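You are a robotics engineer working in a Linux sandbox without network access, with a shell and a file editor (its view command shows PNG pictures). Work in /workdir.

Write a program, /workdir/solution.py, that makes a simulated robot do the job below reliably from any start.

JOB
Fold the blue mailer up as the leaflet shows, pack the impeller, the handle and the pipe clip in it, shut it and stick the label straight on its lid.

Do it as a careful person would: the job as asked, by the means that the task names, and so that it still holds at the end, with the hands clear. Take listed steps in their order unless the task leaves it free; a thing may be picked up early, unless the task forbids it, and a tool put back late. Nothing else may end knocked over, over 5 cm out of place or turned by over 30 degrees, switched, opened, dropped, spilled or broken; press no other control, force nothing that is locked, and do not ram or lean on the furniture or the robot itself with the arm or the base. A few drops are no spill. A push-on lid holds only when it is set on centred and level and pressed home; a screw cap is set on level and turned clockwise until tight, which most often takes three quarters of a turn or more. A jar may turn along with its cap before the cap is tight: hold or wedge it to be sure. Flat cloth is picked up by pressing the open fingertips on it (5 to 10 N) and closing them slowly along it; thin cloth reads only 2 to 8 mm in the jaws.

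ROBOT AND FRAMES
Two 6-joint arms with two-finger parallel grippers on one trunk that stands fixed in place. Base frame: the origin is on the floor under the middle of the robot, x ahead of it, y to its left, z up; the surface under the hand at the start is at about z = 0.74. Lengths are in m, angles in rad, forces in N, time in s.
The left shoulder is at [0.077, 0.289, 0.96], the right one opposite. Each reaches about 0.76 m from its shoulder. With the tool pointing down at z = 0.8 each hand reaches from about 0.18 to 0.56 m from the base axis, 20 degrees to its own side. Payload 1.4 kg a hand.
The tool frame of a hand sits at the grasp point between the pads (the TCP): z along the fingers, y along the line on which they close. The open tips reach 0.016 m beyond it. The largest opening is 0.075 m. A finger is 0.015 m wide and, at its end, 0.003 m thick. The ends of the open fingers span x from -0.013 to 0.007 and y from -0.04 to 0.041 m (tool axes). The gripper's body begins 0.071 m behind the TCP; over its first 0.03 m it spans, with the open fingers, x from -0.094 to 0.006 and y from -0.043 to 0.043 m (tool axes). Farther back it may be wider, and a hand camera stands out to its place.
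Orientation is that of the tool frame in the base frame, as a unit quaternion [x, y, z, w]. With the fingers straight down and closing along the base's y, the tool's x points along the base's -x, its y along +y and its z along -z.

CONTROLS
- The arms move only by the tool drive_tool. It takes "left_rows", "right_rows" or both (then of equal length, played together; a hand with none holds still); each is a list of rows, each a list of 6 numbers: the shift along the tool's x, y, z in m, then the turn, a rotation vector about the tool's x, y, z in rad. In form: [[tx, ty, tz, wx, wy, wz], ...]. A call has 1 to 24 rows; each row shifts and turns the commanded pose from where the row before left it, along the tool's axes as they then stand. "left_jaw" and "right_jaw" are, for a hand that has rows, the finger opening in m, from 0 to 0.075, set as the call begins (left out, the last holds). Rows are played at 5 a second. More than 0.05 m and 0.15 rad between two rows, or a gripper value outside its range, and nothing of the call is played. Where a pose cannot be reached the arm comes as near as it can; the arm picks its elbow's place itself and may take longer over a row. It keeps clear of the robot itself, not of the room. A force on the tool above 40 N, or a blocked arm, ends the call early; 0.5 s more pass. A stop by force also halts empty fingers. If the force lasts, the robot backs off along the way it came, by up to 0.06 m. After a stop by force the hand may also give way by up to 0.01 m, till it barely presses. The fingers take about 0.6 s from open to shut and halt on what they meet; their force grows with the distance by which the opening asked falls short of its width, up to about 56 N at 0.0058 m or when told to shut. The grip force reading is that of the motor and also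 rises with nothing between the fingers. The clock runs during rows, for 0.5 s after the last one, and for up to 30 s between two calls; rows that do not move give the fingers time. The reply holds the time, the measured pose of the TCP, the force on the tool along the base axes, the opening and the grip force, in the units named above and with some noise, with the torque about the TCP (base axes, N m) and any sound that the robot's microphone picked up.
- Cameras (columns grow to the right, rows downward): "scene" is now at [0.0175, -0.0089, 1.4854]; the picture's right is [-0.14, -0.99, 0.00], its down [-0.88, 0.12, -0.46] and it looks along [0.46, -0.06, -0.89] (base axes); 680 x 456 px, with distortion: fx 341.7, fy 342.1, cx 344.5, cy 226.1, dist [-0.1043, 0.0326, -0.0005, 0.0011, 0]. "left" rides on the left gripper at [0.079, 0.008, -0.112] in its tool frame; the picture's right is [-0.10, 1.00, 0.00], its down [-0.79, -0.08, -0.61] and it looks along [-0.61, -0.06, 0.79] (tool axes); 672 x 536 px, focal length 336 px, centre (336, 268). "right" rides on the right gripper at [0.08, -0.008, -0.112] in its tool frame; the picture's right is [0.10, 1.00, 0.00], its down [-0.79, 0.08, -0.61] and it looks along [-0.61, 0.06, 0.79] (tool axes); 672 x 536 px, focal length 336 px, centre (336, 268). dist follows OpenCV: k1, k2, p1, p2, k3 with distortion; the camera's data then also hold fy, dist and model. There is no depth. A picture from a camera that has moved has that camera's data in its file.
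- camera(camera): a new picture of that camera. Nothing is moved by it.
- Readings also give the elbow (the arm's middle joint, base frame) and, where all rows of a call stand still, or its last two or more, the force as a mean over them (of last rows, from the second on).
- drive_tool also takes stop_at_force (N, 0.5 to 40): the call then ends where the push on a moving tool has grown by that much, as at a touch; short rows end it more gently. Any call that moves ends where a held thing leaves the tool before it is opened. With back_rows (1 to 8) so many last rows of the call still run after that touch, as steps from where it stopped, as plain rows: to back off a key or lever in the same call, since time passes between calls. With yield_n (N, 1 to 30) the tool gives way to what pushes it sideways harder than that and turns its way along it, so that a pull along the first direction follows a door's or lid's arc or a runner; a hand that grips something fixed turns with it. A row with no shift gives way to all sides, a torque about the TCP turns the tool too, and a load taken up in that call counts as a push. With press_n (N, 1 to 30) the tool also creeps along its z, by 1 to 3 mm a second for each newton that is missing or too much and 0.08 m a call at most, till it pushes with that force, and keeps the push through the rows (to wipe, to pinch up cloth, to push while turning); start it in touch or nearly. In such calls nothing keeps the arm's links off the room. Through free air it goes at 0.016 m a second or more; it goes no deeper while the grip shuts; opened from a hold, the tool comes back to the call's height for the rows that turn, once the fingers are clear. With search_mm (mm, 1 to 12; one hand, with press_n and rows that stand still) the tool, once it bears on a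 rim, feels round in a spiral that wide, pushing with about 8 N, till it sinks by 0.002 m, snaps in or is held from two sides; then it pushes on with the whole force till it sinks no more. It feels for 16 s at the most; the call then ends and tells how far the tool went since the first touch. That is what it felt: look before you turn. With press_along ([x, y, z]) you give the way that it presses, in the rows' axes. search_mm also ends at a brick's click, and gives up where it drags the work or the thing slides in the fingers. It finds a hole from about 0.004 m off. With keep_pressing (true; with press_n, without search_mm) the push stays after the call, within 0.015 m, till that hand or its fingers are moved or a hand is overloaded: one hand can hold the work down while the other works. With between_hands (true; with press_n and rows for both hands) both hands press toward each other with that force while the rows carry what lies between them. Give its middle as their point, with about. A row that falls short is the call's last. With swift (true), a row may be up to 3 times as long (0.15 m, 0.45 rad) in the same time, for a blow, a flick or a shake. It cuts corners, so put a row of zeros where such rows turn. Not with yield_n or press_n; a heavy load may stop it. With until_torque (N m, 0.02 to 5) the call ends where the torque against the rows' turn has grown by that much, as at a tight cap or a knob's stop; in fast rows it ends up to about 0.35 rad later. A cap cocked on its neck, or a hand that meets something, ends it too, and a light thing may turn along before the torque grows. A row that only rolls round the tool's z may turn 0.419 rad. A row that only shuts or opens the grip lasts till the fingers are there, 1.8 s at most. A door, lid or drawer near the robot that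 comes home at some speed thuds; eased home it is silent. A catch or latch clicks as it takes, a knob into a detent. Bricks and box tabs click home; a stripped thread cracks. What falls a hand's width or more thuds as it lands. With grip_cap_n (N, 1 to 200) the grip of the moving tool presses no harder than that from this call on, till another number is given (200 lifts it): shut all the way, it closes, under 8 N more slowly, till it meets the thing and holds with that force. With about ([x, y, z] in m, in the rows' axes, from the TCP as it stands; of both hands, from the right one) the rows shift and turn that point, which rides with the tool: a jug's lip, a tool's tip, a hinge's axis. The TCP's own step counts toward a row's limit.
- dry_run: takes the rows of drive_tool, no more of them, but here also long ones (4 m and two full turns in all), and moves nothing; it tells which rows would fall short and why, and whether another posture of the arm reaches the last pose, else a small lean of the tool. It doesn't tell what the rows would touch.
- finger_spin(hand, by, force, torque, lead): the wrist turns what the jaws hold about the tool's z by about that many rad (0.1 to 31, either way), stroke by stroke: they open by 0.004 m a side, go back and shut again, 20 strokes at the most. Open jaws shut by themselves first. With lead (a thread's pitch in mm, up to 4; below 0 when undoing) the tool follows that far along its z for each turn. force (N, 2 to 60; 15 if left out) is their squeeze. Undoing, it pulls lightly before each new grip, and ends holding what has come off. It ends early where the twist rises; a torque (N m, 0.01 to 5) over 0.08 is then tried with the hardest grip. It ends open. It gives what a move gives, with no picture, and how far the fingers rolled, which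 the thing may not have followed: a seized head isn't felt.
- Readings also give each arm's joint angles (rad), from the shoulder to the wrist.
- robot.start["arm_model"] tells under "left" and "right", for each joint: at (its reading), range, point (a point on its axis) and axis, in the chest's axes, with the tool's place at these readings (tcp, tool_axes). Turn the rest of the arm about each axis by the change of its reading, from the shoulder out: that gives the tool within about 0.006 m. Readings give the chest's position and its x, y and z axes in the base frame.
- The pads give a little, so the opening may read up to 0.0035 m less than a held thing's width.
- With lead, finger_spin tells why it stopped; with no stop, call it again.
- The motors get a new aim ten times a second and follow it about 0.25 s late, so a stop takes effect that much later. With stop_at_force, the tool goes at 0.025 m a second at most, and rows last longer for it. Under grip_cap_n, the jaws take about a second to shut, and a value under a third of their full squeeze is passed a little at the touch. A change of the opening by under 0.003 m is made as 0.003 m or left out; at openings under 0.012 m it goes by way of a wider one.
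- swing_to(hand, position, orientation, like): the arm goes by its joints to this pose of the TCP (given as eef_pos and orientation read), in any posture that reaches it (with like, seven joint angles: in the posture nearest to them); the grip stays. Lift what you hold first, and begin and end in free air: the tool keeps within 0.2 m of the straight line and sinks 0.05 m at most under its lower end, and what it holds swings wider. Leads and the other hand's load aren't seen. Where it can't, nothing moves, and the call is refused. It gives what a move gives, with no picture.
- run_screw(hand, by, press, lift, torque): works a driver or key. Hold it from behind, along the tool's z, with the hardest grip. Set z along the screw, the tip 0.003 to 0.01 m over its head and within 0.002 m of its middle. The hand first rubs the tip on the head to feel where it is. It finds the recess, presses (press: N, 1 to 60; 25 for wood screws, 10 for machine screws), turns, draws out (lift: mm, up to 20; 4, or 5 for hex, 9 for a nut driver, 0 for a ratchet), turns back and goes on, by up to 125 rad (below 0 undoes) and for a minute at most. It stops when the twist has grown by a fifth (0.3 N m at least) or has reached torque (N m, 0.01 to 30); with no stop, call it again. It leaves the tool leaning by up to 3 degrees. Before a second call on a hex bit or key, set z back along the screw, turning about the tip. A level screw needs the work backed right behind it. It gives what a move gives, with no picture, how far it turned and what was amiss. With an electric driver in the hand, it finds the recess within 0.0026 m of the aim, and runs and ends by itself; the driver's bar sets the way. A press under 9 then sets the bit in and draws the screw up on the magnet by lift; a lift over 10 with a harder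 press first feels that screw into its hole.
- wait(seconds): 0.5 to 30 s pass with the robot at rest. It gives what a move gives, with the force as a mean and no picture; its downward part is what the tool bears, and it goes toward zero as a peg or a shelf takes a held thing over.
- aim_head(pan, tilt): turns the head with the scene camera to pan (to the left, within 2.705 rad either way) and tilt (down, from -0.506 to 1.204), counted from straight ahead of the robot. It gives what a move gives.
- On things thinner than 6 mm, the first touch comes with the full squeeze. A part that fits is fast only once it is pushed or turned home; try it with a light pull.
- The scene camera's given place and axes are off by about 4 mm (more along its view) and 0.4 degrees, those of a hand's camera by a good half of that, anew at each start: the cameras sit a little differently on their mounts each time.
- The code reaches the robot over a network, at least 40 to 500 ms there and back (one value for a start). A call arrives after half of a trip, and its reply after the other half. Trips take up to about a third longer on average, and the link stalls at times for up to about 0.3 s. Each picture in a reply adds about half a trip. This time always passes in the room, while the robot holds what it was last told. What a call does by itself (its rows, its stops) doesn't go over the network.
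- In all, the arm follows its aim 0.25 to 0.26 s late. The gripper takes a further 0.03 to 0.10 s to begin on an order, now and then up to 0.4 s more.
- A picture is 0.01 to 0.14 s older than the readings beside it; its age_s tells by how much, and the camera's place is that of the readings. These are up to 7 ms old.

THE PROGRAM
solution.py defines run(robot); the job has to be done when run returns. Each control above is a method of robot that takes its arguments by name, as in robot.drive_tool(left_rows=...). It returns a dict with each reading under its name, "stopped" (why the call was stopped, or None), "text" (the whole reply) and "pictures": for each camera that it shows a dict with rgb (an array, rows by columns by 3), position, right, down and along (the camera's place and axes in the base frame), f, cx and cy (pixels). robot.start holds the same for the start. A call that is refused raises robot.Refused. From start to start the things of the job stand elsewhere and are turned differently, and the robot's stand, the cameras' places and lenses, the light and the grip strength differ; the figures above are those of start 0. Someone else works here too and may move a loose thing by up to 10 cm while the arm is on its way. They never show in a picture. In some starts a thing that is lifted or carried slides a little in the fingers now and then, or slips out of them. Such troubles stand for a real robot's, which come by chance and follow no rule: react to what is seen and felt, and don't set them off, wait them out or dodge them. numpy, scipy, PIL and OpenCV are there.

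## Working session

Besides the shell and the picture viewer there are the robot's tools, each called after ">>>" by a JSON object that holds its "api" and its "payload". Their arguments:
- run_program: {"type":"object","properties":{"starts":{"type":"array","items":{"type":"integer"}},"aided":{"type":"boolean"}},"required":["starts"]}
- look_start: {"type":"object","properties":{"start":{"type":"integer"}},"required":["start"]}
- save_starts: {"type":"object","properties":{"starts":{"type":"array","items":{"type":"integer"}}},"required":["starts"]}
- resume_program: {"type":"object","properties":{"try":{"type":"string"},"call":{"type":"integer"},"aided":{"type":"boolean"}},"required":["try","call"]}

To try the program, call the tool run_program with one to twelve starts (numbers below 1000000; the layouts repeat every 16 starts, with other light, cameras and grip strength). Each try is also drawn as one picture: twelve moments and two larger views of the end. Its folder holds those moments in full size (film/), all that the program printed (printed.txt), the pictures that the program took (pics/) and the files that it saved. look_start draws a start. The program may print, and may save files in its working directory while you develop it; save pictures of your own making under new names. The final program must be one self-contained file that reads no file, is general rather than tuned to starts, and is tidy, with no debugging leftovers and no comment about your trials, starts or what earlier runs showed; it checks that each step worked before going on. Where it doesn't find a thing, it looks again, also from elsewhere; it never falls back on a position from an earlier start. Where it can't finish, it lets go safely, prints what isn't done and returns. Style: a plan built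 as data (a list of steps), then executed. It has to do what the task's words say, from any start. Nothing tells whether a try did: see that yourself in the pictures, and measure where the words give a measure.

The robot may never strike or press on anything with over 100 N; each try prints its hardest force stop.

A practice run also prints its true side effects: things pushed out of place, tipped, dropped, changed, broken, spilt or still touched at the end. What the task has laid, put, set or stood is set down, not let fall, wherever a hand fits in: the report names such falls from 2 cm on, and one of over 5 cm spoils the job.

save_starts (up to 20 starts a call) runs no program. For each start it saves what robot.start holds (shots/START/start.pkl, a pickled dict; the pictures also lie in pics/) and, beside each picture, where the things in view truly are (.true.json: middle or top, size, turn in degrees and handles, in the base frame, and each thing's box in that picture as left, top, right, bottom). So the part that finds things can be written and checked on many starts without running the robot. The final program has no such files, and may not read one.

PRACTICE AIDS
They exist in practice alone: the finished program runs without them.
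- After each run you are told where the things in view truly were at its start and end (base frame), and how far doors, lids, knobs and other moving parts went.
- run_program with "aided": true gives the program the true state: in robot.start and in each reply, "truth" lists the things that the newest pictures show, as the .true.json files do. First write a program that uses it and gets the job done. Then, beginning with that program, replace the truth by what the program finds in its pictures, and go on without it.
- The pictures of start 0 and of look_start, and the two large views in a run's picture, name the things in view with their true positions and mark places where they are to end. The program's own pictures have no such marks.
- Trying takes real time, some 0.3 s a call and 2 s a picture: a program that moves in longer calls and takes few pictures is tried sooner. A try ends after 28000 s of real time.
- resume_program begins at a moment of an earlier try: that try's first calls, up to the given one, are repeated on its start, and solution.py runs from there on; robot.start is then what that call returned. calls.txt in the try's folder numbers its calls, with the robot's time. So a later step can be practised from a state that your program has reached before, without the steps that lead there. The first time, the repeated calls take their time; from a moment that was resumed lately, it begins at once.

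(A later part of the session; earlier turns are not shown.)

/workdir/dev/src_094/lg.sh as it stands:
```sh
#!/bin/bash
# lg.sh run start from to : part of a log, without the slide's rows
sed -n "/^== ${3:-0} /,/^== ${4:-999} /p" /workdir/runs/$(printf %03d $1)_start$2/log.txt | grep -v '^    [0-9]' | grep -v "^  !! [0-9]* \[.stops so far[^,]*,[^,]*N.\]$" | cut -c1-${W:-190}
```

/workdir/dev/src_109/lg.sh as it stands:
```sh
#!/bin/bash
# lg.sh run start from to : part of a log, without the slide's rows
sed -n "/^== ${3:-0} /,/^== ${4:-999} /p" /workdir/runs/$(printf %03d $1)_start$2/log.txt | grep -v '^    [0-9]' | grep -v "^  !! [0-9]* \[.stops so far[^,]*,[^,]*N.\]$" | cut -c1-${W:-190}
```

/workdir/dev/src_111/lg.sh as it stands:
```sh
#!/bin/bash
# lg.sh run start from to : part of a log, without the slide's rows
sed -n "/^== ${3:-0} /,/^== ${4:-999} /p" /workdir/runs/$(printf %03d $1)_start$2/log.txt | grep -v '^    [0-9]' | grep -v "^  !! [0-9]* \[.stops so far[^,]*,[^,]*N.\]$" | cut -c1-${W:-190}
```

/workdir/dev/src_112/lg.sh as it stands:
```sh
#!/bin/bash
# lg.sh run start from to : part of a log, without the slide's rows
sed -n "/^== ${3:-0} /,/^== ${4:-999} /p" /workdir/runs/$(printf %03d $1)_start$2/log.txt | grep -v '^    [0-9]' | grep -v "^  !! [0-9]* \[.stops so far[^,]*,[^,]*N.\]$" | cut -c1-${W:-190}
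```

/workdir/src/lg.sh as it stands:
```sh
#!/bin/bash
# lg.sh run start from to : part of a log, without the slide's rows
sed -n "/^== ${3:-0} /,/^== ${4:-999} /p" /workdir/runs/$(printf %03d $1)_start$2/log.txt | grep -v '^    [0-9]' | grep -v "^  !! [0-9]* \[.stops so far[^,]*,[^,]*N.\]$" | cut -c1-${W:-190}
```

```bash
cd /workdir/src; cat f_fold.py
```

```text
# ---------------------------------------------------------------- folding

ELASTIC, KEPT = 13, 0.63
YIELD = {"front": 0.14, "back": 0.14, "lid": 0.13, "tuck": 0.12}


def settles(top):
    """The angle that a crease keeps after it was held at top degrees."""
    return max(0, KEPT * (top - ELASTIC))


def raised(target, mm):
    return pose(UP * mm * MM) @ target


def beside(rig, hand, target, x, y, z):
    """The target shifted along the mailer's axes, by mm, with y counted toward the hand's own side."""
    return pose(rig.along(x, SIGN[hand] * y, z) * MM) @ target


def park(rig, hand):
    """Take a hand up, and out of the head camera's way."""
    here = rig.arms[hand].goal
    if here[2, 3] < 0.9:
        rig.move(hand, raised(here, (0.9 - here[2, 3]) / MM))
    rig.travel(hand, pose((0.3, SIGN[hand] * 0.42, 1.05), aim(hand, -20, 25)))


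def is_down(rig, hand):
    return rig.where(hand)[2] < 100


def hold(rig, hand, x, y, attitude, force=24, z=3, over=None):
    """Press the card to the table. A hand that is over it already needs no new look."""
    def place(up):
        return rig.spot(hand, x, y, z + up, *attitude)

    if over is None:
        rig.move(hand, [place(125 - z), place(42)], jaw=0)
        rig.look(hand)
    else:
        rig.move(hand, place(over))
    rig.move(hand, place(7), settle=2)
    rig.move(hand, place(0), step=3, force=-4 * UP)
    rig.move(hand, place(0), force=-force * UP)
    rig.mailer.shaken(1.5, 0.5)
    rig.show("hold", hand)


def let_go(rig, hand, rise=100):
    here = rig.arms[hand].goal
    rig.move(hand, here, force=-4 * UP)
    rig.move(hand, raised(here, 12), step=4)
    rig.move(hand, raised(here, rise))
    rig.mailer.shaken(2, 0.7)


class Arc:
    """The way of a fingertip round a crease: x, y on the flat blank, off mm outside the card.

    The hand's attitude, and the fingertip's drift (mm) along x, may depend on the crease's angle."""

    def __init__(self, rig, hand, name, x, y, off, attitude, drift=np.zeros_like):
        self.rig, self.hand, self.name, self.attitude, self.drift = rig, hand, name, attitude, drift
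        self.local = np.array([x, y, -off]) * MM
        panel = PANELS[name]
        self.out = np.cross(UP, panel.axis)
        self.radius = (self.local - panel.point) @ self.out
        self.bias = np.zeros(3)

    def place(self, degrees, beyond=0):
        local = self.local + (self.out * beyond + (self.drift(degrees), 0, 0)) * MM
        point = carry(self.rig.mailer.posed(self.name, degrees), local)
        axes = aim(self.hand, *self.attitude(degrees)) if callable(self.attitude) else self.attitude
        return pose(point + self.bias, self.rig.mailer.frame[:3, :3] @ axes)

    def push(self, degrees, inward=0):
        axes = self.rig.mailer.posed(self.name, degrees)[:3, :3]
        torque = YIELD.get(self.name, 0.045) * np.clip(degrees / ELASTIC, 0, 1)
        return axes @ (UP * torque / self.radius - self.out * inward)

    def polar(self):
        """How far the fingertip is beyond its place (mm), and the crease's angle that it stands for."""
        tip = carry(inverse(self.rig.mailer.posed(self.name, 0)), self.rig.arms[self.hand].tip[:3, 3] - self.bias)
        tip -= PANELS[self.name].point
        angle = (np.arctan2(tip[2], tip @ self.out) - np.arctan2(self.local[2], self.radius)) / DEG
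        return (np.hypot(tip[2], tip @ self.out) - np.hypot(self.local[2], self.radius)) / MM, (angle + 90) % 360 - 90

    def follow(self, start, top, inward=0, stride=22):
        """Push the panel round to top degrees, making up for the arm's give on the way."""
        shift, aimed, now = np.zeros(3), start, start
        for _ in range(int((top - start) / stride) + 7):
            angles = np.linspace(aimed, min(top, now + np.clip(0.6 * (top - now), 5, stride)), 5)[1:]
            aimed = angles[-1]
            self.rig.move(self.hand, [pose(shift) @ self.place(a) for a in angles], step=6,
                          force=[self.push(a, inward) for a in angles])
            miss = (self.place(aimed) - self.rig.arms[self.hand].tip)[:3, 3]
            if inward:
                radial = self.rig.mailer.posed(self.name, aimed)[:3, :3] @ self.out
                miss -= radial * (miss @ radial)
            shift = np.clip(shift + 0.7 * miss, -0.025, 0.025)
            beyond, now = self.polar()
            self.rig.mailer.expect(self.name, now, 8)
            if VERBOSE: self.rig.picture("scene"); self.rig.picture(self.hand); self.rig.show(f"   arc {aimed:.0f} now {now:.0f} b{beyond:.0f}", self.hand)
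            if now > top - 1.5 or beyond < -12:
                break
        self.rig.show(f"  arc {aimed:.0f} now {now:.0f} b{beyond:.0f} shift{shift*1e3}", self.hand)
        return now

    def back_to(self, start, end):
        angles = np.linspace(start, end, 2 + int(abs(start - end) / 8))[1:]
        self.rig.mailer.expect(self.name, max(end, settles(start)), 8)
        self.rig.move(self.hand, [self.place(a) for a in angles], step=10)


VERBOSE = 0


def prise_wing(rig, hand, press=7):
    """Lift a lid wing by pressing on its edge, so that it stays a little off the table."""
    wing = hand + " wing"
    if rig.mailer.angle("back") > 12:
        return
    hold(rig, OTHER[hand], 140, 10, (60, 30, 0))
    arc = Arc(rig, hand, wing, 192, SIGN[hand] * 135.7, 0, aim(hand, 0, 18))
    for top in (21, 25, 30, 35):
        rig.move(hand, [raised(arc.place(0, 10), 70), raised(arc.place(0, 10), 20)], jaw=0, settle=1)
        rig.look(hand)
        rig.move(hand, raised(arc.place(0, 7), 5), settle=2)
        rig.move(hand, raised(arc.place(0, 7), -1), step=2, force=-2 * UP)
        ramp = np.linspace(0.15, 1, 7)
        rig.move(hand, [raised(arc.place(0, 7 - 9 * k), -1) for k in ramp],
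                 force=[arc.push(0, press * k) - 2 * UP for k in ramp])
        arc.bias = (rig.arms[hand].tip - arc.place(0))[:3, 3] + UP * 1.5 * MM
        rig.show("edge", hand)
        reached = arc.follow(0, top, press, 12)
        arc.bias = np.zeros(3)
        rig.wait(2)
        rig.move(hand, [arc.place(reached - 3, 16), scoop(rig, hand, 186, 152, 28, 66)], step=7, jaw=0)
        rig.mailer.shaken(2, 1)
        kept = rig.measure(wing, 8, -2, 30, hand, "scene")
        if kept is not None and kept > 4.8:
            return let_go(rig, OTHER[hand], 40)
    raise Trouble("the lid's wing doesn't come off the table")


def scoop(rig, hand, x, y, z, side):
    """The pose that has the tip of the open hand's lower pad at this place."""
    return rig.spot(hand, x, y, z, 0, 18, side) @ pose((0, -SIGN[hand] * 37.5 * MM, 0))


def lift_back(rig, hand):
    """Slide the lower finger under the wing and the lid, and lift them till the back wall keeps an angle."""
    s = SIGN[hand]
    if rig.mailer.angle("back") > 12:
        return
    hold(rig, OTHER[hand], 22, 22, (90, 12, -34), over=20)
    rig.move(hand, scoop(rig, hand, 186, 152, 22, 66), jaw=75, settle=1)
    rig.look(hand)
    rig.move(hand, scoop(rig, hand, 186, 146, 7, 66), settle=2)
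    rig.move(hand, [scoop(rig, hand, 186, y, z, 66) for y, z in ((144, 2), (120, 2))], step=4, force=-1.5 * UP)
    rig.call("camera", camera=hand); rig.show("in", hand)
    rig.move(hand, [scoop(rig, hand, 186, y, z, 67) for y, z in ((105, 6), (85, 8), (64, 9))], step=5,
             force=[rig.along(0, -s * f, 0.5) for f in (0.5, 1, 1.5)])
    rig.call("camera", camera=hand); rig.show("root", hand)
    angles = np.array([10, 20, 32, 44, 54])
    arc = [scoop(rig, hand, 56.5 + 130 * cos(a), 64, 130 * sin(a), min(84, 67 + a)) for a in angles]
    rig.move(hand, arc, step=6, force=[rig.along(-sin(a), -s * 0.5, cos(a)) * min(1.3, a / 12) for a in angles])
    rig.call("camera", camera=hand); rig.show("up", hand)
    rig.wait(3)
    rig.move(hand, [arc[2], scoop(rig, hand, 182, 70, 28, 76), scoop(rig, hand, 182, 165, 28, 72)], step=10)
    rig.mailer.shaken(3, 1.5)
    rig.mailer.expect("lid", 2, 3)
    rig.mailer.expect(hand + " wing", 8, 4)
    kept = rig.measure("back", 21, 0, 45, "scene", hand)
    if kept is None or kept < 12:
        raise Trouble("the back wall doesn't come off the table")


def lean_of_lid(rig):
    """The angle at which the tuck flap stands from the back crease."""
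    return rig.mailer.angle("back") + rig.mailer.angle("lid") * 2 / 3


def behind_lid(rig, hand, lean):
    """Put the fingertips behind the tuck flap, from the side. Returns their way round the back crease."""
    def attitude(a):
        return np.interp(a, [90, 140], [0, 12]), np.interp(a, [90, 140], [lean, 8]), np.interp(a, [90, 140], [72, 52])

    arc = Arc(rig, hand, "back", 258, SIGN[hand] * 58, 15, attitude)
    start = lean_of_lid(rig) - 2
    rig.move(hand, [beside(rig, hand, arc.place(start), -20, 110, 30), beside(rig, hand, arc.place(start), 0, 36, 16)],
             jaw=0, settle=1)
    rig.look(hand)
    start = min(start, lean_of_lid(rig) - 2)
    rig.move(hand, arc.place(start), step=10, settle=1)
    return arc, start


def leave_lid(rig, hand, arc, reached):
    """Let the back wall spring back, and see where it stays."""
    arc.back_to(reached, 72)
    rig.move(hand, [beside(rig, hand, arc.place(72), 0, 75, 30), rig.spot(hand, 30, 230, 190, 0, 10, 40)])
    rig.mailer.expect("lid", 1, 3)
    return rig.measure("back", 86, 60, 102, "scene", hand)


def press_back(rig, hand, arc, start, top):
    """Lay the back wall over the base and press near its crease. Returns the angle that it keeps."""
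    arc.follow(start, 142, stride=25)
    way = [Arc(rig, hand, "back", x, SIGN[hand] * y, off, aim(hand, *posture)) for x, y, off, posture in
           ((225, 52, 10, (25, 8, 40)), (185, 46, 6, (45, 10, 25)), (150, 42, 4, (65, 12, 10)), (112, 40, 3, (75, 12, 0)))]
    root = way[-1]
    rig.move(hand, [part.place(a) for part, a in zip(way, (139, 134, 129, 123))], step=10,
             force=[part.push(135, 0.5) for part in way])
    rig.call("camera", camera=hand); rig.show(f"root {root.polar()[0]:.0f} {root.polar()[1]:.0f}", hand)
    for angle in (113, 106, 100):
        if root.polar()[0] > 16:
            rig.move(hand, [root.place(angle, 15), root.place(angle)], step=10)
            rig.show(f"inward {angle} {root.polar()[0]:.0f}", hand)
    rig.move(hand, [root.place(a) for a in (127, 137)], step=5, force=root.push(135))
    press = 3
    for _ in range(7):
        rig.move(hand, root.place(top), step=3, force=press * root.push(top) * root.radius / YIELD["back"], rest=8)
        rig.show(f"press {press:.1f} polar {root.polar()[1]:.1f}", hand)
        short = top - root.polar()[1]
        press = np.clip(press + (0.3 * (short + 1) if short > 1 else -1.2), 0, 13)
    rig.move(hand, [part.place(125) for part in (*way[::-1], arc)], step=12)
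    for side in HANDS:
        rig.mailer.expect(side + " back ear", -10, 9)
    return leave_lid(rig, hand, arc, 125)


def raise_back(rig, hand):
    """Push the back wall up by the tuck flap, and press its crease till it stays upright."""
    other, top = OTHER[hand], 145.5
    if is_down(rig, other):
        arc, start = behind_lid(rig, hand, 15)
        arc.back_to(arc.follow(start, 92, stride=25), 40)
        let_go(rig, other, 50)
        hold(rig, other, 20, 148, (0, 4, 25), force=18)
        start = 40
    else:
        hold(rig, other, 20, 148, (0, 4, 25), force=18)
        arc, start = behind_lid(rig, hand, 15)
    kept = press_back(rig, hand, arc, start, top)
    for least in (84.5, 84, 82):
        if kept is not None and kept < least:
            top = min(164, top + 87.5 - kept)
            kept = press_back(rig, hand, *behind_lid(rig, hand, 15), top)
    let_go(rig, other, 110)
    if kept is None or kept < 78:
        raise Trouble("the back wall doesn't stay upright")


def flatten_wing(rig, hand):
    """Pinch the wing and the lid together, so that the wing clears the side wall later on."""
    def place(out):
        grip = pose(np.array([190, SIGN[hand] * (68 + out), out / 12]) * MM, about("y", 90) @ aim(hand, 90, 55))
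        return rig.mailer.poses["lid"] @ grip

    rig.move(hand, [raised(place(110), 30), place(85)], jaw=50, settle=1)
    rig.look(hand)
    rig.move(hand, place(0), step=12, settle=1)
    rig.move(hand, place(0), jaw=0, rest=8)
    rig.call("camera", camera=hand); rig.show("pinched", hand)
    rig.move(hand, place(0), jaw=40, rest=3)
    rig.move(hand, [place(85), raised(place(120), 30)], step=15)
    rig.mailer.shaken(2, 1)
    rig.mailer.expect("back", rig.mailer.angle("back"), 4)
    rig.measure(hand + " wing", 4, -8, 20, hand, "scene")


def right_back(rig, hand):
    """Undo the lean that the back wall has taken, but no more, or the lid's wing is in the side wall's way."""
    for least, top in ((84, 92), (84, 97), (78, 103)):
        if lean_of_lid(rig) >= least:
            return
        arc, start = behind_lid(rig, hand, np.interp(lean_of_lid(rig), [25, 60], [45, 25]))
        leave_lid(rig, hand, arc, arc.follow(start, top))


def grip_place(hand, y, radius, lean):
    """The fingertips' pose on the flat front wall, for a grip from its free edge."""
    return pose(np.array([-56.5 - radius, SIGN[hand] * y, 0]) * MM, about("y", -90) @ aim(hand, 90, lean))


def swing_front(rig, hand, grip, start, end, press=3):
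    """Turn the gripped front wall about its crease, the table bearing the base."""
    angles = np.linspace(start, end, 2 + int(abs(end - start) / 8))[1:]
    rig.move(hand, [rig.mailer.posed("front", a) @ grip for a in angles], force=-press * UP, step=10)
    rig.mailer.expect("front", end, 3)


def raise_front(rig, hand):
    """Rock the blank back by its lid, take the front wall out of the air and fold it on the table."""
    other, back = OTHER[hand], rig.mailer.angle("back")
    if rig.mailer.angle("front") > 40:
        return
    lid = Arc(rig, other, "back", 222, SIGN[other] * 10, -5, lambda a: (35, 45, -20))
    grip = grip_place(hand, 45, 36, 32)
    fork = beside(rig, hand, rig.mailer.posed("front", 58) @ grip, -12, 0, 15)
    rig.move(other, [raised(lid.place(back + 24), 10), lid.place(back + 7)], settle=1)
    rig.move(hand, [beside(rig, hand, fork, -32, out, up) for out, up in ((20, 50), (0, 12))], jaw=56, settle=1)
    rig.look(hand)
    rig.move(other, [lid.place(back - a, -a / 4) for a in (0, 10, 20, 30, 40)], step=7)
    rig.call("camera", camera=hand); rig.show("tipped", other)
    rig.move(hand, fork, step=8, settle=1)
    rig.call("camera", camera=hand); rig.show("fork", hand)
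    rig.move(hand, fork, jaw=18)
    rig.move(other, [lid.place(back - a) for a in (30, 15, 0, -12)], step=12)
    rig.move(hand, fork, jaw=0, rest=4)
    rig.call("camera", camera=hand); rig.show("shut", hand)
    rig.move(other, rig.spot(other, 40, 210, 200, 0, 10, 30))
    rig.move(hand, rig.mailer.posed("front", 58) @ grip, force=-3 * UP, step=5)
    rig.call("camera", camera=hand); rig.show("down", hand)
    swing_front(rig, hand, grip, 58, 102)
    rig.wait(5)
    rig.call("camera", camera="scene"); rig.show("over", hand)
    swing_front(rig, hand, grip, 102, 60, 1)
    rig.move(hand, rig.arms[hand].goal, jaw=30, rest=3)
    rig.mailer.shaken(10, 4)
    rig.mailer.expect("back", back - 16, 6)
    kept = rig.measure("front", 55, -5, 80, "scene", hand)
    if kept is None or kept < 40:
        raise Trouble("the front wall doesn't stay up")


def hold_front(rig, hand, y=25, lean=35):
    """Take the front wall by its faces and hold it upright on the table."""
    grip, start = grip_place(hand, y, 38, lean), max(58, rig.mailer.angle("front"))

    def place(back):
        return rig.mailer.posed("front", start) @ grip @ pose((0, 0, -back * MM))

    rig.move(hand, place(55), jaw=40, settle=1)
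    rig.look(hand)
    rig.move(hand, place(0), step=10, settle=1)
    rig.move(hand, place(0), jaw=0, rest=4)
    if rig.arms[hand].jaw < MM:
        raise Trouble("the fingers have missed the front wall")
    swing_front(rig, hand, grip, start, max(85, start), 4)
    bear_down(rig, hand, 10)
    rig.mailer.shaken(4, 2)
    for camera in (hand, "scene"):
        rig.look(camera)
        if rig.mailer.doubt("front") > 3.5:
            rig.mailer.expect("front", max(85, start), 3)
    rig.mailer.ride(hand)
    rig.show("held", hand)


def right_front(rig, hand):
    """Bring the held front wall quite upright, so that its ear lies low."""
    now = rig.mailer.angle("front")
    upright = np.clip(now + 4, 80, max(now, 89)) if rig.mailer.doubt("front") < 1 else now + 4
    change = rig.mailer.posed("front", upright) @ inverse(rig.mailer.poses["front"])
    rig.mailer.ride(None)
    rig.move(hand, change @ rig.arms[hand].goal, force=-8 * UP)
    rig.mailer.ride(hand)
    rig.mailer.expect("front", 88, 2)
    rig.mailer.shaken(2, 1)
    rig.show("front righted", hand)


def survey(rig, hand):
    """Take the hand's camera over its side of the box."""
    rig.move(hand, [rig.spot(hand, x, y, 135, 90, 12, -10) for x, y in ((-35, 165), (-8, 100))])


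def fold_ear(rig, hand, wall):
    """Swing an ear into the box and on, until it rests along the side."""
    def attitude(b):
        if wall == "front":
            return np.interp(b, [0, 30], [75, 90]), 50, np.interp(b, [0, 30, 125, 150], [-12, 0, 0, 8])
        return np.interp(b, [30, 100], [0, -25]), np.interp(b, [30, 100], [7, 0]), np.interp(b, [30, 100], [54, 62])

    def drift(b):
        return np.interp(b, [-15, 45, 95, 150], [-8, 8, 12, 2]) if wall == "back" else 0

    arc = Arc(rig, hand, f"{hand} {wall} ear", -92 if wall == "front" else 76, SIGN[hand] * 122, 6, attitude, drift)
    top, kept = 148, rig.mailer.angle(arc.name)
    if arc.name in rig.mailer.settled:
        return
    rig.mailer.expect(arc.name, kept, 7 if wall == "back" else 4)
    for attempt in range(4):
        if attempt and wall == "back":
            right_back(rig, hand)
        start = min(40, kept - 24)
        rig.move(hand, [beside(rig, hand, arc.place(start), 0, 48, up) for up in (80, 15)], jaw=0, settle=1)
        rig.look(hand)
        start = min(start, rig.mailer.angle(arc.name) - 22)
        rig.show(f"  ear at {rig.mailer.angle(arc.name):.0f} was {kept:.0f} true {rig.fresh.get(arc.name)}")
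        rig.move(hand, arc.place(start), step=10, settle=1)
        reached = arc.follow(start, top)
        rig.wait(6)
        arc.back_to(reached, 60)
        rig.move(hand, [raised(arc.place(55, 30), 10), raised(arc.place(55, 55), 60)])
        survey(rig, hand)
        rig.mailer.shaken(2, 1)
        if wall == "back" and "back" not in rig.mailer.settled:
            rig.mailer.expect(arc.name, 70, 30)
            rig.measure("back", 72, 15, 100, hand, "scene")
        kept = rig.measure(arc.name, settles(reached), -42, 110, hand, "scene")
        if kept is None:
            kept = settles(reached) if rig.mailer.angle("back") > 62 else 50
        if kept > 80:
            return rig.mailer.settle(arc.name, kept, 3)
        top = np.clip(reached + 8, top, 160)
    raise Trouble(f"the {arc.name} springs back to {kept:.0f} degrees")


def bear_down(rig, hand, force):
    rig.move(hand, rig.arms[hand].goal, force=-force * UP)


def astride(rig, hand, y, z, jaw, side):
    """The pose that has the outer of the two fingertips at y, z beside the box."""
    place = rig.spot(hand, np.interp(z, [20, 55], [23, -4]), y, z, 0, np.interp(z, [20, 55], [46, 36]), side)
    return place @ pose((0, -SIGN[hand] * jaw / 2 * MM, 0))


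WIPE = ((57, 48, 26, 4), (56, 38, 14, 4), (50, 34, 2, 4), (40, 32, 0, 3.5), (28, 30, 0, 3), (20, 30, 0, 2.5), (19, 30, 0, 2))


def wipe_wall(rig, hand):
    """With the outer finger backing the outer wall, wipe the inner wall down and against it."""
    shift, arm = np.zeros(3), rig.arms[hand]
    for name, degrees, within in (("outer", 50, 6), ("top", 45, 15), ("inner", 35, 25)):
        rig.mailer.expect(f"{hand} {name}", degrees, within)
    for z, jaw, side, inward in WIPE:
        target = astride(rig, hand, 91, z, jaw, side)
        for again in (True, z > 45, False):
            rig.move(hand, pose(shift) @ target, step=4, swing=4, force=rig.along(0, -SIGN[hand] * inward, -inward), jaw=jaw)
            miss = (target - arm.tip)[:3, 3]
            shift = np.clip(shift + 0.6 * (miss - rig.along(0, 1, 0) * (miss @ rig.along(0, 1, 0))), -0.02, 0.02)
            rig.call("camera", camera=hand); rig.show(f"wipe {z} {jaw} {shift*1e3}", hand)
            if z == WIPE[0][0] or miss[2] > -6.5 * MM:
                break
            if not again:
                leave_wall(rig, hand)
                raise Trouble(f"the {hand} inner wall doesn't go down")


def leave_wall(rig, hand):
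    rig.move(hand, astride(rig, hand, 104, 36, 50, 5), jaw=50, step=6)
    rig.move(hand, [astride(rig, hand, y, z, 75, side) for y, z, side in ((115, 56, 25), (145, 56, 50), (185, 90, 55))],
             jaw=75, step=12)
    rig.call("camera", camera=hand); rig.show(f"left", hand)


def on_wall(rig, hand, total, lean, side, jaw=0):
    """The pose that has the inner finger on the inner wall, at total degrees from flat."""
    s, curl = SIGN[hand], max(0, total - 90) / 2
    point = carry(rig.mailer.posed(hand + " inner", curl, curl, min(90, total)), np.array([-4, s * 203, -3]) * MM)
    axes = rig.mailer.frame[:3, :3] @ aim(hand, 0, lean, side)
    return pose(point + axes[:, 1] * s * (jaw / 2 + 2) * MM, axes)


def lift_wall(rig, hand, edge, roll):
    """Roll the held box about a line, edge mm to the holder's side, reach under its flat side wall and bend that up."""
    s, other, outer = SIGN[hand], OTHER[hand], hand + " outer"

    def rolled(degrees):
        return frame @ pivot(np.array([0, -s * edge * MM, 0]), (s * degrees * DEG, 0, 0)) @ inverse(frame) @ held

    for attempt in range(4):
        if rig.mailer.angle(outer) > 17:
            return
        if attempt == 3:
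            raise Trouble(f"the {outer} wall doesn't come off the table")
        rig.move(hand, rig.spot(hand, -32, 250, 25, 0, 15, 54), jaw=0, settle=1)
        rig.look(hand)
        bear_down(rig, other, 3)
        held, frame, grip = rig.arms[other].goal, rig.mailer.frame, rig.arms[other].q
        rig.mailer.ride(None)
        rig.move(other, [raised(rolled(roll * k / 3), 3 * k * attempt) for k in (1, 2, 3)], force=-UP, swing=3)
        rig.call("camera", camera=hand); rig.call("camera", camera="scene"); rig.show(f"rolled {turn_of(rig.arms[other].tip@inverse(held))@frame[:3,:3]/DEG} {rig.hts()}", hand, other)
        rig.move(hand, [rig.spot(hand, -32, 208, 25, 0, 15, 54), rig.spot(hand, -8, 185, 45, 0, 15, 64)], step=12)
        rig.call("camera", camera=hand); rig.show("under", hand)
        rig.move(other, [rolled(roll * k / 3) for k in (2, 1, 0)], force=-4 * UP, swing=3)
        rig.mailer.holder, rig.mailer.held_at = other, grip
        for force in (15, 8):
            bear_down(rig, other, force)
        rig.mailer.shaken(3, 1)
        way = [on_wall(rig, hand, total, lean, side) for total, lean, side in ((35, 15, 64), (50, 20, 64), (68, 30, 60))]
        rig.move(hand, way, step=9, force=rig.along(0, -s * 0.7, 0.5), rest=10)
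        rig.call("camera", camera=hand); rig.show("lifted", hand, other)
        rig.move(hand, [way[1], way[0], rig.spot(hand, -8, 250, 55, 0, 15, 64), rig.spot(hand, 0, 245, 160, 0, 10, 40)])
        if "back" not in rig.mailer.settled:
            rig.mailer.expect("back", rig.mailer.angle("back") - 3, 4)
        rig.measure(outer, 30, -5, 60, hand, "scene")
        rig.look("scene")


def curl_wall(rig, hand):
    """Raise a side's outer wall and roll its inner wall over the ears."""
    s = SIGN[hand]
    if rig.mailer.angle(hand + " top") + rig.mailer.angle(hand + " inner") > 45:
        rig.move(hand, [astride(rig, hand, 185, z, 60, 52) for z in (110, 50)], jaw=60, settle=1)
        rig.look(hand)
        return rig.move(hand, [astride(rig, hand, y, z, 60, side) for y, z, side in ((140, 46, 48), (115, 54, 42), (92, 57, 36))],
                        step=6, force=rig.along(0, -s * 1.5, -0.5))
    rig.move(hand, rig.spot(hand, -8, 245, 34, 0, 15, 58), jaw=0, settle=1)
    rig.look(hand)
    rig.move(hand, [rig.spot(hand, -8, 205, 34, 0, 15, 58), rig.spot(hand, -4, 185, 45, 0, 15, 64)], step=12)
    rig.move(hand, [on_wall(rig, hand, *stage) for stage in ((35, 15, 64), (50, 20, 64), (70, 30, 60), (88, 36, 55))],
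             step=9, force=rig.along(0, -s * 0.7, 0.5))
    rig.call("camera", camera=hand); rig.show("up", hand)
    rig.move(hand, on_wall(rig, hand, 92, 36, 52, 60), step=10)
    rig.move(hand, on_wall(rig, hand, 100, 36, 52, 60), jaw=60, step=4, rest=3)
    rig.move(hand, [on_wall(rig, hand, total, 36, side, 60) for total, side in ((130, 45), (158, 36))],
             step=6, force=rig.along(0, -s * 1.5, -1))


def seat_wall(rig, hand, down, clicks):
    """Pinch the inner wall to the outer one, and ease the pinch while the palm presses the ridge, up to so many clicks."""
    arm = rig.arms[hand]
    for up in (3, 4, 4):
        rig.move(hand, raised(arm.tip, up), jaw=0, grip_cap_n=32, force=rig.along(0, -SIGN[hand], 1), rest=9)
        rig.call("camera", camera=hand); rig.show(f"close", hand)
        if arm.jaw < 12 * MM:
            break
    if arm.jaw < 4.5 * MM:
        leave_wall(rig, hand)
        for name in ("top", "inner"):
            rig.mailer.expect(f"{hand} {name}", 3, 10)
        rig.measure(hand + " outer", 3, -5, 95, hand, "scene")
        raise Trouble(f"the {hand} wall isn't between the fingers")
    seat = raised(arm.tip, -6)
    with suppress(Trouble):
        rig.move(hand, [seat] * 3, force=[-down * k * UP for k in (0.3, 0.7, 1)], contact=PALM, rest=4)
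        rig.show(f"press {down}", hand)
        for jaw in (13, 0, 13, 0, 13):
            rig.move(hand, seat, force=-down * UP, contact=PALM, jaw=jaw, grip_cap_n=200 if jaw else 32, rest=6)
            rig.call("camera", camera=hand); rig.show(f"eased {jaw}", hand)
            if jaw and rig.clicks >= clicks:
                break
    with suppress(Trouble):
        rig.move(hand, raised(seat, 6), jaw=20, grip_cap_n=200)


def lock_wall(rig, hand):
    """Seat a side wall till both of its tabs click. One that clicks late still sits high, and is seated once more."""
    clicks = rig.clicks + 2
    for attempt, down in enumerate((20, 22, 23, 24)):
        seat_wall(rig, hand, down, clicks)
        if rig.clicks >= clicks:
            if attempt:
                seat_wall(rig, hand, down, clicks)
            for name in ("front", "back", *(f"{hand} {name}" for name in ("outer", "top", "inner", "front ear", "back ear"))):
                rig.mailer.settle(name, 89.5, 1)
            return
    leave_wall(rig, hand)
    rig.mailer.expect(f"{hand} inner", 65, 10)
    raise Trouble(f"the tabs of the {hand} wall didn't click")


def hold_wall(rig, hand):
    """Hold the box by a locked side wall, which the fingers may be astride already, and tip it onto its floor."""
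    if rig.mailer.holder == hand:
        return
    if not is_down(rig, hand):
        return grip_wall(rig, hand)
    rig.mailer.ride(None)
    rig.move(hand, pose(raised(rig.arms[hand].tip, 5)[:3, 3], astride(rig, hand, 85, 20, 0, -2)[:3, :3]), jaw=7, rest=5)
    bear_down(rig, hand, 6)
    rig.mailer.ride(hand)
    rig.show("wall held", hand)


def let_wall_go(rig, hand):
    if not is_down(rig, hand):
        return
    if rig.mailer.holder == hand:
        rig.mailer.ride(None)
    here = rig.arms[hand].tip
    rig.move(hand, here, jaw=32, rest=3)
    rig.move(hand, raised(here, 22), step=6)
    rig.move(hand, [beside(rig, hand, here, -25, 0, 66), beside(rig, hand, here, -50, 110, 120)], step=15)
    rig.mailer.shaken(4, 2)


def let_front_go(rig, hand):
    here = rig.arms[hand].goal
    if not is_down(rig, hand):
        return
    if rig.mailer.holder == hand:
        rig.mailer.ride(None)
    rig.move(hand, here, jaw=30, rest=3)
    rig.move(hand, [here @ pose((0, 0, -0.06)), rig.spot(hand, -20, 170, 150, 80, 15, -10)])
    rig.mailer.shaken(4, 2)
    rig.mailer.expect("front", *((87, 3) if "front" in rig.mailer.settled else (55, 6)))
    rig.look(hand)
    rig.look("scene")


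def carry_box(rig, hand, x, y, yaw=0):
    """Slide the held box to a place on the table."""
    rig.home, goal = (x, y, yaw), pose((x, y, TABLE), about("z", yaw))
    for _ in range(2):
        change = goal @ inverse(rig.mailer.frame)
        rig.move(hand, raised(change @ rig.arms[hand].goal, 2), step=10, swing=4, loaded=True)
        rig.move(hand, raised(rig.arms[hand].goal, -2), force=-8 * UP, loaded=True)
        rig.mailer.shaken(3, 1.5)
        rig.look("scene")
        rig.show("carried", hand)
        if rig.is_home(12, 4):
            return
    if not rig.is_home(25, 8):
        raise Trouble("the box doesn't go along with the hand")
```

```bash
cd /workdir/src; ./lg.sh 113 222 20 26 | cut -c1-200; for s in 223 224 213; do echo ---- $s; ./lg.sh 113 $s 21 24 | cut -c1-170; done
```

```text
== 20 curl_wall left @361 t=729
up #366 l:[ -6.6  98.7 122.9] F[ 3  2 -2] j0.0/36 box(409,57,-1) e(13,-6,-1) back=78 lbe=87 lfe=89 li=4 lo=81 lt=5
== 21 wipe_wall left @369 t=745
wipe 57 48 [ 1.1 -0.  -3.1] #370 l:[-5.8 64.2 72.7] F[-1  3  0] j47.6/0 lbe=94 li=15 lo=90 lt=65 lid=-0
wipe 56 38 [ 0.8 -0.  -3.8] #371 l:[-3.5 66.7 61.8] F[-3  4  5] j37.8/1 li=39 lt=71
wipe 50 34 [ 1.  -0.  -4.4] #372 l:[-0.4 67.  51.5] F[-3  4  7] j34.2/1 li=64
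wipe 40 32 [ 2.7 -0.1 -3. ] #373 l:[ 4.6 68.2 37.7] F[0 3 6] j31.4/2 li=84 lt=67
wipe 28 30 [ 5.  -0.1 -0.5] #374 l:[12.9 71.1 23.8] F[-2  0  4] j28.8/2 lbe=92 li=96 lt=64
wipe 20 30 [ 9.1 -0.3 -1.7] #375 l:[16.1 71.4 22. ] F[-5  1 14] j29.1/2 back=80
wipe 19 30 [10.  -0.3 -3.6] #376 l:[18.2 69.8 22.3] F[-11   2  15] j29.1/3 box(413,56,-2) e(12,-6,-0) li=94 lt=66
== 22 lock_wall left @376 t=756 l-res [-15.3  42.1 -24.6 -55.2  12.9  -3.6]
close #377 l:[14.8 78.1 23.2] F[ 5  3 -4] j8.7/33 box(411,56,-1,t1) e(13,-6,-1) lbe=90 li=113
press 20 #378 l:[14.2 84.9 20.3] F[-4  0 28] j8.7/34 back=82
eased 13 #379 l:[17.3 83.3 22.5] F[-4  2 26] j12.6/1 box(412,56,-1) e(13,-6,-1) li=107 lt=70
eased 0 #380 l:[17.  84.  22.4] F[-2  2 28] j9.8/27 li=110
eased 13 #381 l:[17.9 83.3 23.5] F[-5  2 26] j12.9/1 
eased 0 #382 l:[17.4 84.  22.6] F[-6  3 26] j9.5/30 lfe=91
eased 13 #383 l:[17.2 83.2 22.7] F[-5  2 26] j12.6/0 
close #385 l:[15.6 80.8 29.7] F[ 4 -2  0] j8.7/29 box(410,58,0) e(13,-7,-1) li=114 lt=66
press 22 #386 l:[13.1 86.1 25. ] F[-9 -1 26] j8.7/31 
  !! 387 ['heard: click, click']
eased 13 #387 l:[12.2 84.2 22.3] F[-4  2 24] j12.6/0 li=99 lt=81
close #389 l:[16.2 82.4 38.3] F[ 4 -2 -1] j9.2/31 box(409,60,1) e(13,-7,-2) back=88 li=97 lt=84
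press 22 #390 l:[13.6 87.2 33.7] F[-7 -2 24] j9.2/30 
  !! 391 ['stopped in row 2 (left hand): the force on the tool passed its limit at 40 N (the readings are from after the stop); the commanded pose is now the measured one']
== 23 hold_wall left @393 t=790
wall held #395 l:[14.9 84.3 48.4] F[ 2  2 -2] j9.2/19 box(406,63,2) e(16,-9,-2) 
== 24 let_front_go right @395 t=793
== 25 make_way @399 t=798
carried #402 l:[14.1 83.6 44.5] F[ 0 -1  7] j9.2/18 box(382,205,0) e(20,-7,-2) li=99 lt=81
== 26 fold_ear right back @402 t=804 l-res [ -1.7   7.4   7.1 -69.4 -15.2  -6.4]
---- 223
== 21 wipe_wall left @510 t=1047
wipe 57 48 [ 1.8 -0.1 -3.4] #511 l:[-7.  61.5 73.1] F[2 1 0] j47.7/0 lbe=90 li=14 lo=90 lt=65
wipe 56 38 [ 3.2 -0.2 -2. ] #512 l:[-6.3 62.9 58.4] F[-2  3  5] j37.9/2 box(418,57,-5) e(2,10,2) li=43 lt=70
wipe 50 34 [ 6.4 -0.3  1.8] #513 l:[-5.4 63.1 44.2] F[-2  3  4] j34.3/2 li=65 lt=74
wipe 40 32 [11.2 -0.6  5.9] #514 l:[-0.4 65.1 33.1] F[-2  2  5] j31.5/2 back=83 li=73 lt=79
wipe 28 30 [14.6 -0.8  9.2] #515 l:[11.1 69.1 22.5] F[-3  0  3] j28.8/2 li=77 lt=83
wipe 20 30 [15.8 -0.8 11.3] #516 l:[20.8 69.5 16.5] F[-1 -1  2] j28.6/2 lt=85
wipe 19 30 [16.6 -0.9 11.7] #517 l:[21.7 69.2 18.4] F[ 0  0 -4] j28.6/1 
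== 22 lock_wall left @517 t=1059
close #518 l:[21.1 74.7 21.8] F[ 3  1 -6] j8.5/35 box(418,56,-6,t1) e(2,10,3) front=90 li=110 lt=70
press 20 #519 l:[16.2 76.8 12.7] F[-2  0 23] j8.5/35 box(418,56,-5) e(3,10,2) 
eased 13 #520 l:[16.5 75.4 13.1] F[-3 -2 23] j12.4/0 li=109
eased 0 #521 l:[16.8 76.4 12.8] F[-1  1 22] j8.9/29 li=102 lt=78
  !! 522 ['heard: click, click']
eased 13 #522 l:[16.9 75.  11.7] F[-1 -2 20] j12.6/0 back=86 li=90 lt=90
== 23 hold_wall left @523 t=1073
wall held #525 l:[14.9 76.3 26.7] F[4 1 0] j8.9/37 box(417,57,-5,t2) e(4,9,2) 
== 24 let_front_go right @525 t=1076
---- 224
== 21 wipe_wall left @390 t=754
wipe 57 48 [ 2.5 -0.1 -0.4] #391 l:[-8.1 65.7 68.1] F[ 1  4 -1] j47.7/0 li=12 lo=90 lt=75
wipe 56 38 [ 4.6 -0.1 -0.2] #392 l:[-7.4 66.9 60.4] F[-4  5  6] j37.8/2 li=17 lt=91
wipe 50 34 [ 6.6 -0.2  1.5] #393 l:[-3.4 67.1 47.8] F[-4  5  5] j34.0/2 li=42 lt=93
  !! 394 ['stopped in row 3 (left hand): the held thing left the tool; the commanded pose is now the measured one']
wipe 40 32 [10.1 -0.3  4.5] #396 l:[ 2.7 68.  35. ] F[0 3 6] j31.5/2 li=54 lt=96
wipe 28 30 [12.3 -0.3  7.1] #397 l:[12.9 69.9 23.6] F[-1  1  4] j28.1/2 back=86 li=62 lt=98
wipe 20 30 [12.6 -0.3  8.1] #398 l:[21.9 69.7 18.3] F[-1  1  4] j29.8/1 box(419,67,-2) e(-4,-5,0) li=73 lt=88
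wipe 19 30 [13.  -0.3  8.5] #399 l:[22.3 69.9 18.3] F[-3  2  3] j29.8/0 
== 22 lock_wall left @399 t=769
close #400 l:[22.5 77.8 20.7] F[ 4  2 -5] j8.6/34 box(419,66,-2) e(-4,-5,0) li=110 lt=70
press 20 #401 l:[16.9 80.2 13. ] F[-3  1 27] j8.6/34 
  !! 402 ['heard: click, click']
eased 13 #402 l:[18.3 78.8 13. ] F[-4  0 26] j12.6/0 back=88 li=88 lt=92
== 23 hold_wall left @403 t=778
wall held #405 l:[19.7 79.6 19.3] F[5 1 2] j9.2/16 box(418,66,-1,t1) e(-3,-5,-1) front=89
== 24 let_front_go right @405 t=780
---- 213
== 21 wipe_wall left @407 t=870
wipe 57 48 [ 1.8 -0.  -0. ] #408 l:[-7.  63.7 67.5] F[1 3 0] j48.1/0 lbe=90 li=11 lo=90 lt=76
wipe 56 38 [ 3.5 -0.   0.8] #409 l:[-6.8 64.9 59.2] F[-3  3  4] j38.3/0 lt=97
wipe 50 34 [ 5.7 -0.   1.9] #410 l:[-3.8 65.7 48.7] F[-4  4  4] j32.8/2 li=35 lt=99
wipe 40 32 [ 7.1 -0.   4. ] #411 l:[ 5.1 66.7 36.5] F[-1  1  4] j32.1/2 li=51
wipe 28 30 [ 9.  -0.   5.3] #412 l:[13.5 69.3 25.9] F[-2  2  6] j29.4/2 li=58
wipe 20 30 [10.2 -0.1  6.1] #413 l:[21.1 70.  18.6] F[-1 -1  4] j29.5/2 li=61
wipe 19 30 [11.2 -0.1  6.6] #414 l:[21.3 69.7 18.2] F[-4  0  4] j29.4/2 
== 22 lock_wall left @414 t=884
close #415 l:[21.5 75.8 20.4] F[ 2  2 -3] j8.7/32 box(421,58,-1) e(-6,4,0) li=107 lt=73
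press 20 #416 l:[19.2 81.1 14.3] F[-3 -1 25] j8.7/32 box(421,58,-1) e(-6,4,0) 
  !! 417 ['heard: click, click']
eased 13 #417 l:[19.2 79.9 12.7] F[-3  0 24] j12.7/0 li=88 lt=92
== 23 hold_wall left @418 t=893
wall held #420 l:[17.7 78.  18.3] F[ 4 -1  2] j9.3/10 box(421,58,-1,t1) e(-6,4,0) back=88 front=89
== 24 let_front_go right @420 t=896
```

```bash
cd /workdir/src; cat b_arm.py
```

```text
# ---------------------------------------------------------------- arms

JOINTS = [0, 1, 3, 4, 5, 6]
CHEST = np.array([0, 0, 0.96])
TIP = pose((0.002, 0, 0.016))
PALM = pose((0.006, 0, -0.068))
STIFFNESS = np.array([80, 80, 80, 10, 10, 10.0])
LAG_UP = np.array([5.7, 15, 12, 8, 9.5, 11.5]) * 1e-3
LAG_DOWN = np.array([-5.7, -21, -14, -13, -10.5, -10.5]) * 1e-3
MOST_GIVE = 0.135
STRAIGHT_ELBOW = 0.3
LEVER = np.array([0.35, 0.4, 0.4, 0.24, 0.18, 0.05])
FINGER = ((0.017, (-0.004, 0.008), (0, 0.004)), (-0.055, (-0.094, 0.009), (0, 0.025)))
HAND = np.array([(x, y, -0.078, 0.013) for x in (-0.083, -0.057, -0.031, -0.005) for y in (-0.032, 0, 0.032)]
                + [(-0.044, 0, -0.115, 0.032), (0.085, 0, -0.122, 0.033), (0.03, 0, -0.125, 0.015)])
ELBOW = np.array([(x, y, z) for x, y in ((-0.035, 0), (0.05, -0.09), (0.1, -0.07), (0.06, 0.02)) for z in (-0.048, 0.048)])
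PLINTH = np.array([0.16, 0.848])


class Arm:
    """Kinematics of one arm, and the commands that make up for its soft, rubbing joints."""

    def __init__(self, hand, start):
        model = start["arm_model"][hand]
        self.hand = hand
        self.home = np.array(model["at"])[JOINTS]
        self.limits = np.array(model["range"])[JOINTS]
        self.limits[2, 0] = STRAIGHT_ELBOW
        self.points = np.array(model["point"])[JOINTS] + CHEST
        self.axes = np.array(model["axis"])[JOINTS]
        self.axes /= np.linalg.norm(self.axes, axis=1)[:, None]
        u, _, v = np.linalg.svd(np.array(model["tool_axes"]).T)
        self.tool = pose(np.array(model["tcp"]) + CHEST, u @ v)
        self.offset = np.zeros(6)
        self.lag_up, self.lag_down = LAG_UP, LAG_DOWN
        self.read(start)
        self.resync()

    def resync(self):
        self.sent, self.wanted = self.q.copy(), self.q.copy()
        self.way, self.load = np.zeros(6), np.zeros(6)

    def chain(self, q):
        """The TCP's pose, and a point and the axis of each joint."""
        m, points, axes = np.eye(4), [], []
        for point, axis, angle in zip(self.points, self.axes, q - self.home):
            points.append(carry(m, point))
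            axes.append(m[:3, :3] @ axis)
            m = m @ pivot(point, axis * angle)
        return m @ self.tool, np.array(points), np.array(axes)

    def jacobian(self, q, at=np.eye(4)):
        m, points, axes = self.chain(q)
        m = m @ at
        return m, np.vstack([np.cross(axes, m[:3, 3] - points).T, axes.T])

    def read(self, reply):
        q = np.array(reply[self.hand + "_joint angles"])[JOINTS]
        m, jac = self.jacobian(q)
        miss = reply[self.hand + "_eef_pos"] - m[:3, 3]
        self.q = q + jac[:3].T @ np.linalg.solve(jac[:3] @ jac[:3].T + 0.03 * np.eye(3), miss)
        self.force = np.array(reply[self.hand + "_force"])
        self.jaw = reply[self.hand + "_gripper_width"]
        self.squeeze = reply[self.hand + "_grasp_force"]

    @property
    def tip(self):
        """Where the fingertips truly are."""
        return self.chain(self.q + self.offset)[0] @ TIP

    @property
    def goal(self):
        """Where the fingertips were last meant to be."""
        return self.chain(self.wanted + self.offset)[0] @ TIP

    def solve(self, target, q):
        """Joint readings near q that put the fingertips at target, or None. At a joint's end the tool leans a little."""
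        low, high = (self.limits + [0.06, -0.06]).T
        for k in range(50):
            weight = np.repeat([1, 0.2 if k < 12 else 0.015], 3)
            m, jac = self.jacobian(q + self.offset, TIP)
            miss = np.r_[target[:3, 3] - m[:3, 3], turn_of(target[:3, :3] @ m[:3, :3].T)]
            if np.linalg.norm(weight * miss) < 3e-5 and k < 12:
                return q
            jac, free = weight[:, None] * jac, np.ones(6)
            for _ in range(2):
                step = np.linalg.solve((jac * free).T @ (jac * free) + 1e-5 * np.eye(6), (jac * free).T @ (weight * miss))
                free *= ~(((q <= low) & (step < 0)) | ((q >= high) & (step > 0)))
            if k > 12 and np.abs(step).max() < 1e-3:
                break
            q = np.clip(q + step * min(1, 0.4 / np.abs(step).max()), low, high)
        return q if np.linalg.norm(miss[:3]) < 1.5 * MM and np.linalg.norm(miss[3:]) < 16 * DEG else None

    def posture(self, target, q=None):
        """Joint readings that put the fingertips exactly at target, found from q or else from scratch, or None."""
        out = target[:3, 3] - self.points[0]
        guesses = [(-SIGN[self.hand] * np.arctan2(out[1], out[0]), 0.5, 1.5, 1.0, 1.57, roll) for roll in (0, 1.4, -1.4)]
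        weight = np.repeat([1, 0.2], 3)
        for q in np.array(guesses if q is None else [q]):
            last = np.inf
            for k in range(25):
                m, jac = self.jacobian(q + self.offset, TIP)
                miss, jac = weight * np.r_[(target - m)[:3, 3], turn_of(target @ inverse(m))], weight[:, None] * jac
                if np.linalg.norm(miss) < 3e-4:
                    return q
                if k > 4 and np.linalg.norm(miss) > 0.9 * last:
                    break
                step, last = np.linalg.solve(jac.T @ jac + 1e-4 * np.eye(6), jac.T @ miss), np.linalg.norm(miss)
                q = np.clip(q + step * min(1, 0.6 / np.abs(step).max()), *(self.limits + [0.06, -0.06]).T)
        return None

    def commands(self, path, forces, contact=TIP):
        """Joint commands that take the fingertips along the path while the hand pushes with the given forces."""
        q, way, out = self.wanted, self.way, []
        for target, force in zip(path, forces):
            before, q = q, self.solve(target, q)
            if q is None:
                raise Trouble(f"the {self.hand} hand can't reach {np.round(target[:3, 3], 3).tolist()}")
            way = np.where(np.abs(q - before) > 4e-4, np.sign(q - before), way)
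            lag = (self.lag_up * (1 + way) + self.lag_down * (1 - way)) / 2
            jac = self.jacobian(q, contact)[1][:3]
            load = jac.T @ force / STIFFNESS
            load /= max(1, np.linalg.norm(jac @ load) / MOST_GIVE)
            out.append(np.clip(q + lag + load, *(self.limits + [0.02, -0.02]).T))
        self.wanted, self.way, self.load = q, way, load
        return out

    def learn(self, before):
        """Note how far each joint trailed, and turn back those that ran too far."""
        lag, miss = self.sent - self.load - self.q, self.wanted - self.q
        slid = (miss * self.way > 0) | ((self.q - before) * self.way > 0.0015)
        up = np.clip(lag, LAG_UP - 0.012, LAG_UP + 0.015)
        down = np.clip(lag, LAG_DOWN - 0.015, LAG_DOWN + 0.012)
        self.lag_up = np.where(slid & (self.way > 0), up, self.lag_up)
        self.lag_down = np.where(slid & (self.way < 0), down, self.lag_down)
        self.way = np.where(np.abs(miss) * LEVER > 0.0004, np.sign(miss), self.way)

    def has_strayed(self):
        """Whether the hand is off its goal, with joints that rest farther from their command than friction explains."""
        lag, miss = self.sent - self.load - self.q, inverse(self.goal) @ self.tip
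        is_off = np.linalg.norm(miss[:3, 3]) > 2.5 * MM or np.linalg.norm(turn_of(miss)) > 3 * DEG
        return is_off and np.maximum(lag - LAG_UP, LAG_DOWN - lag).max() > 0.022

    def spring(self, q, miss):
        """The push of fingertips that are kept off their aim by miss."""
        jac = self.jacobian(q, TIP)[1][:3]
        return np.linalg.solve(jac @ (jac / STIFFNESS).T, miss)

    def shortfall(self):
        """By how much the fingertips push harder than was allowed for."""
        return self.spring(self.q, (self.goal - self.tip)[:3, 3])

    def step(self, a, b):
        m = inverse(self.chain(a)[0]) @ self.chain(b)[0]
        return np.r_[m[:3, 3], turn_of(m)]

    def balls(self, q, jaw):
        """Middles and radii of balls that stand for the arm and the hand, but for the fingertips."""
        m, points, axes = self.chain(q + self.offset)
        fingers = [(0.004 - k * 1.25 * d, s * (jaw / 2 + 0.2 * d), 0.016 - d, 0.003 + 0.07 * d)
                   for d in (0.025, 0.04, 0.055, 0.07) for k in (0, 0.33, 0.67, 1) for s in (1, -1)]
        hand = np.vstack([fingers, HAND])
        links = [np.linspace(a, b, n) for a, b, n in zip(points[1:], points[2:], (6, 8, 3, 3))]
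        links = np.vstack(links + [points[k] + np.outer((1, -1), axes[k]) * 0.027 for k in (3, 4)])
        return np.vstack([carry(m, hand[:, :3]), links]), np.r_[hand[:, 3], np.full(len(links), 0.037)]

    def hulls(self):
        """Corner points of the convex parts of the hand and the arm."""
        m, points, axes = self.chain(self.q + self.offset)
        parts = [[(x, s * (self.jaw / 2 + y), z) for z, xs, ys in FINGER for x in xs for y in ys] for s in (1, -1)]
        half = max(0.046, self.jaw / 2 + 0.026)
        parts.append([(x, y, z) for x in (-0.094, 0.01) for y in (-half, half) for z in (-0.1, -0.053)])
        parts = [carry(m, np.array(part)) for part in parts]
        ball = np.array([(x, y, z) for x in (-1, 1) for y in (-1, 1) for z in (-1, 1)]) * 0.033
        ends = [carry(m, np.array([-0.044, 0, -0.1])), *points[:0:-1]]
        parts += [np.vstack([a + ball, b + ball]) for a, b in zip(ends, ends[1:])]
        along = (points[3] - points[2]) / np.linalg.norm(points[3] - points[2])
        parts.append(np.vstack([points[2] + ELBOW @ [along, np.cross(axes[2], along), axes[2]], points[3] + ball]))
        lens = carry(m, np.array([0.085, 0, -0.12]))
        return parts, np.vstack([lens + 0.7 * ball, ends[0] + 0.5 * ball])
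```

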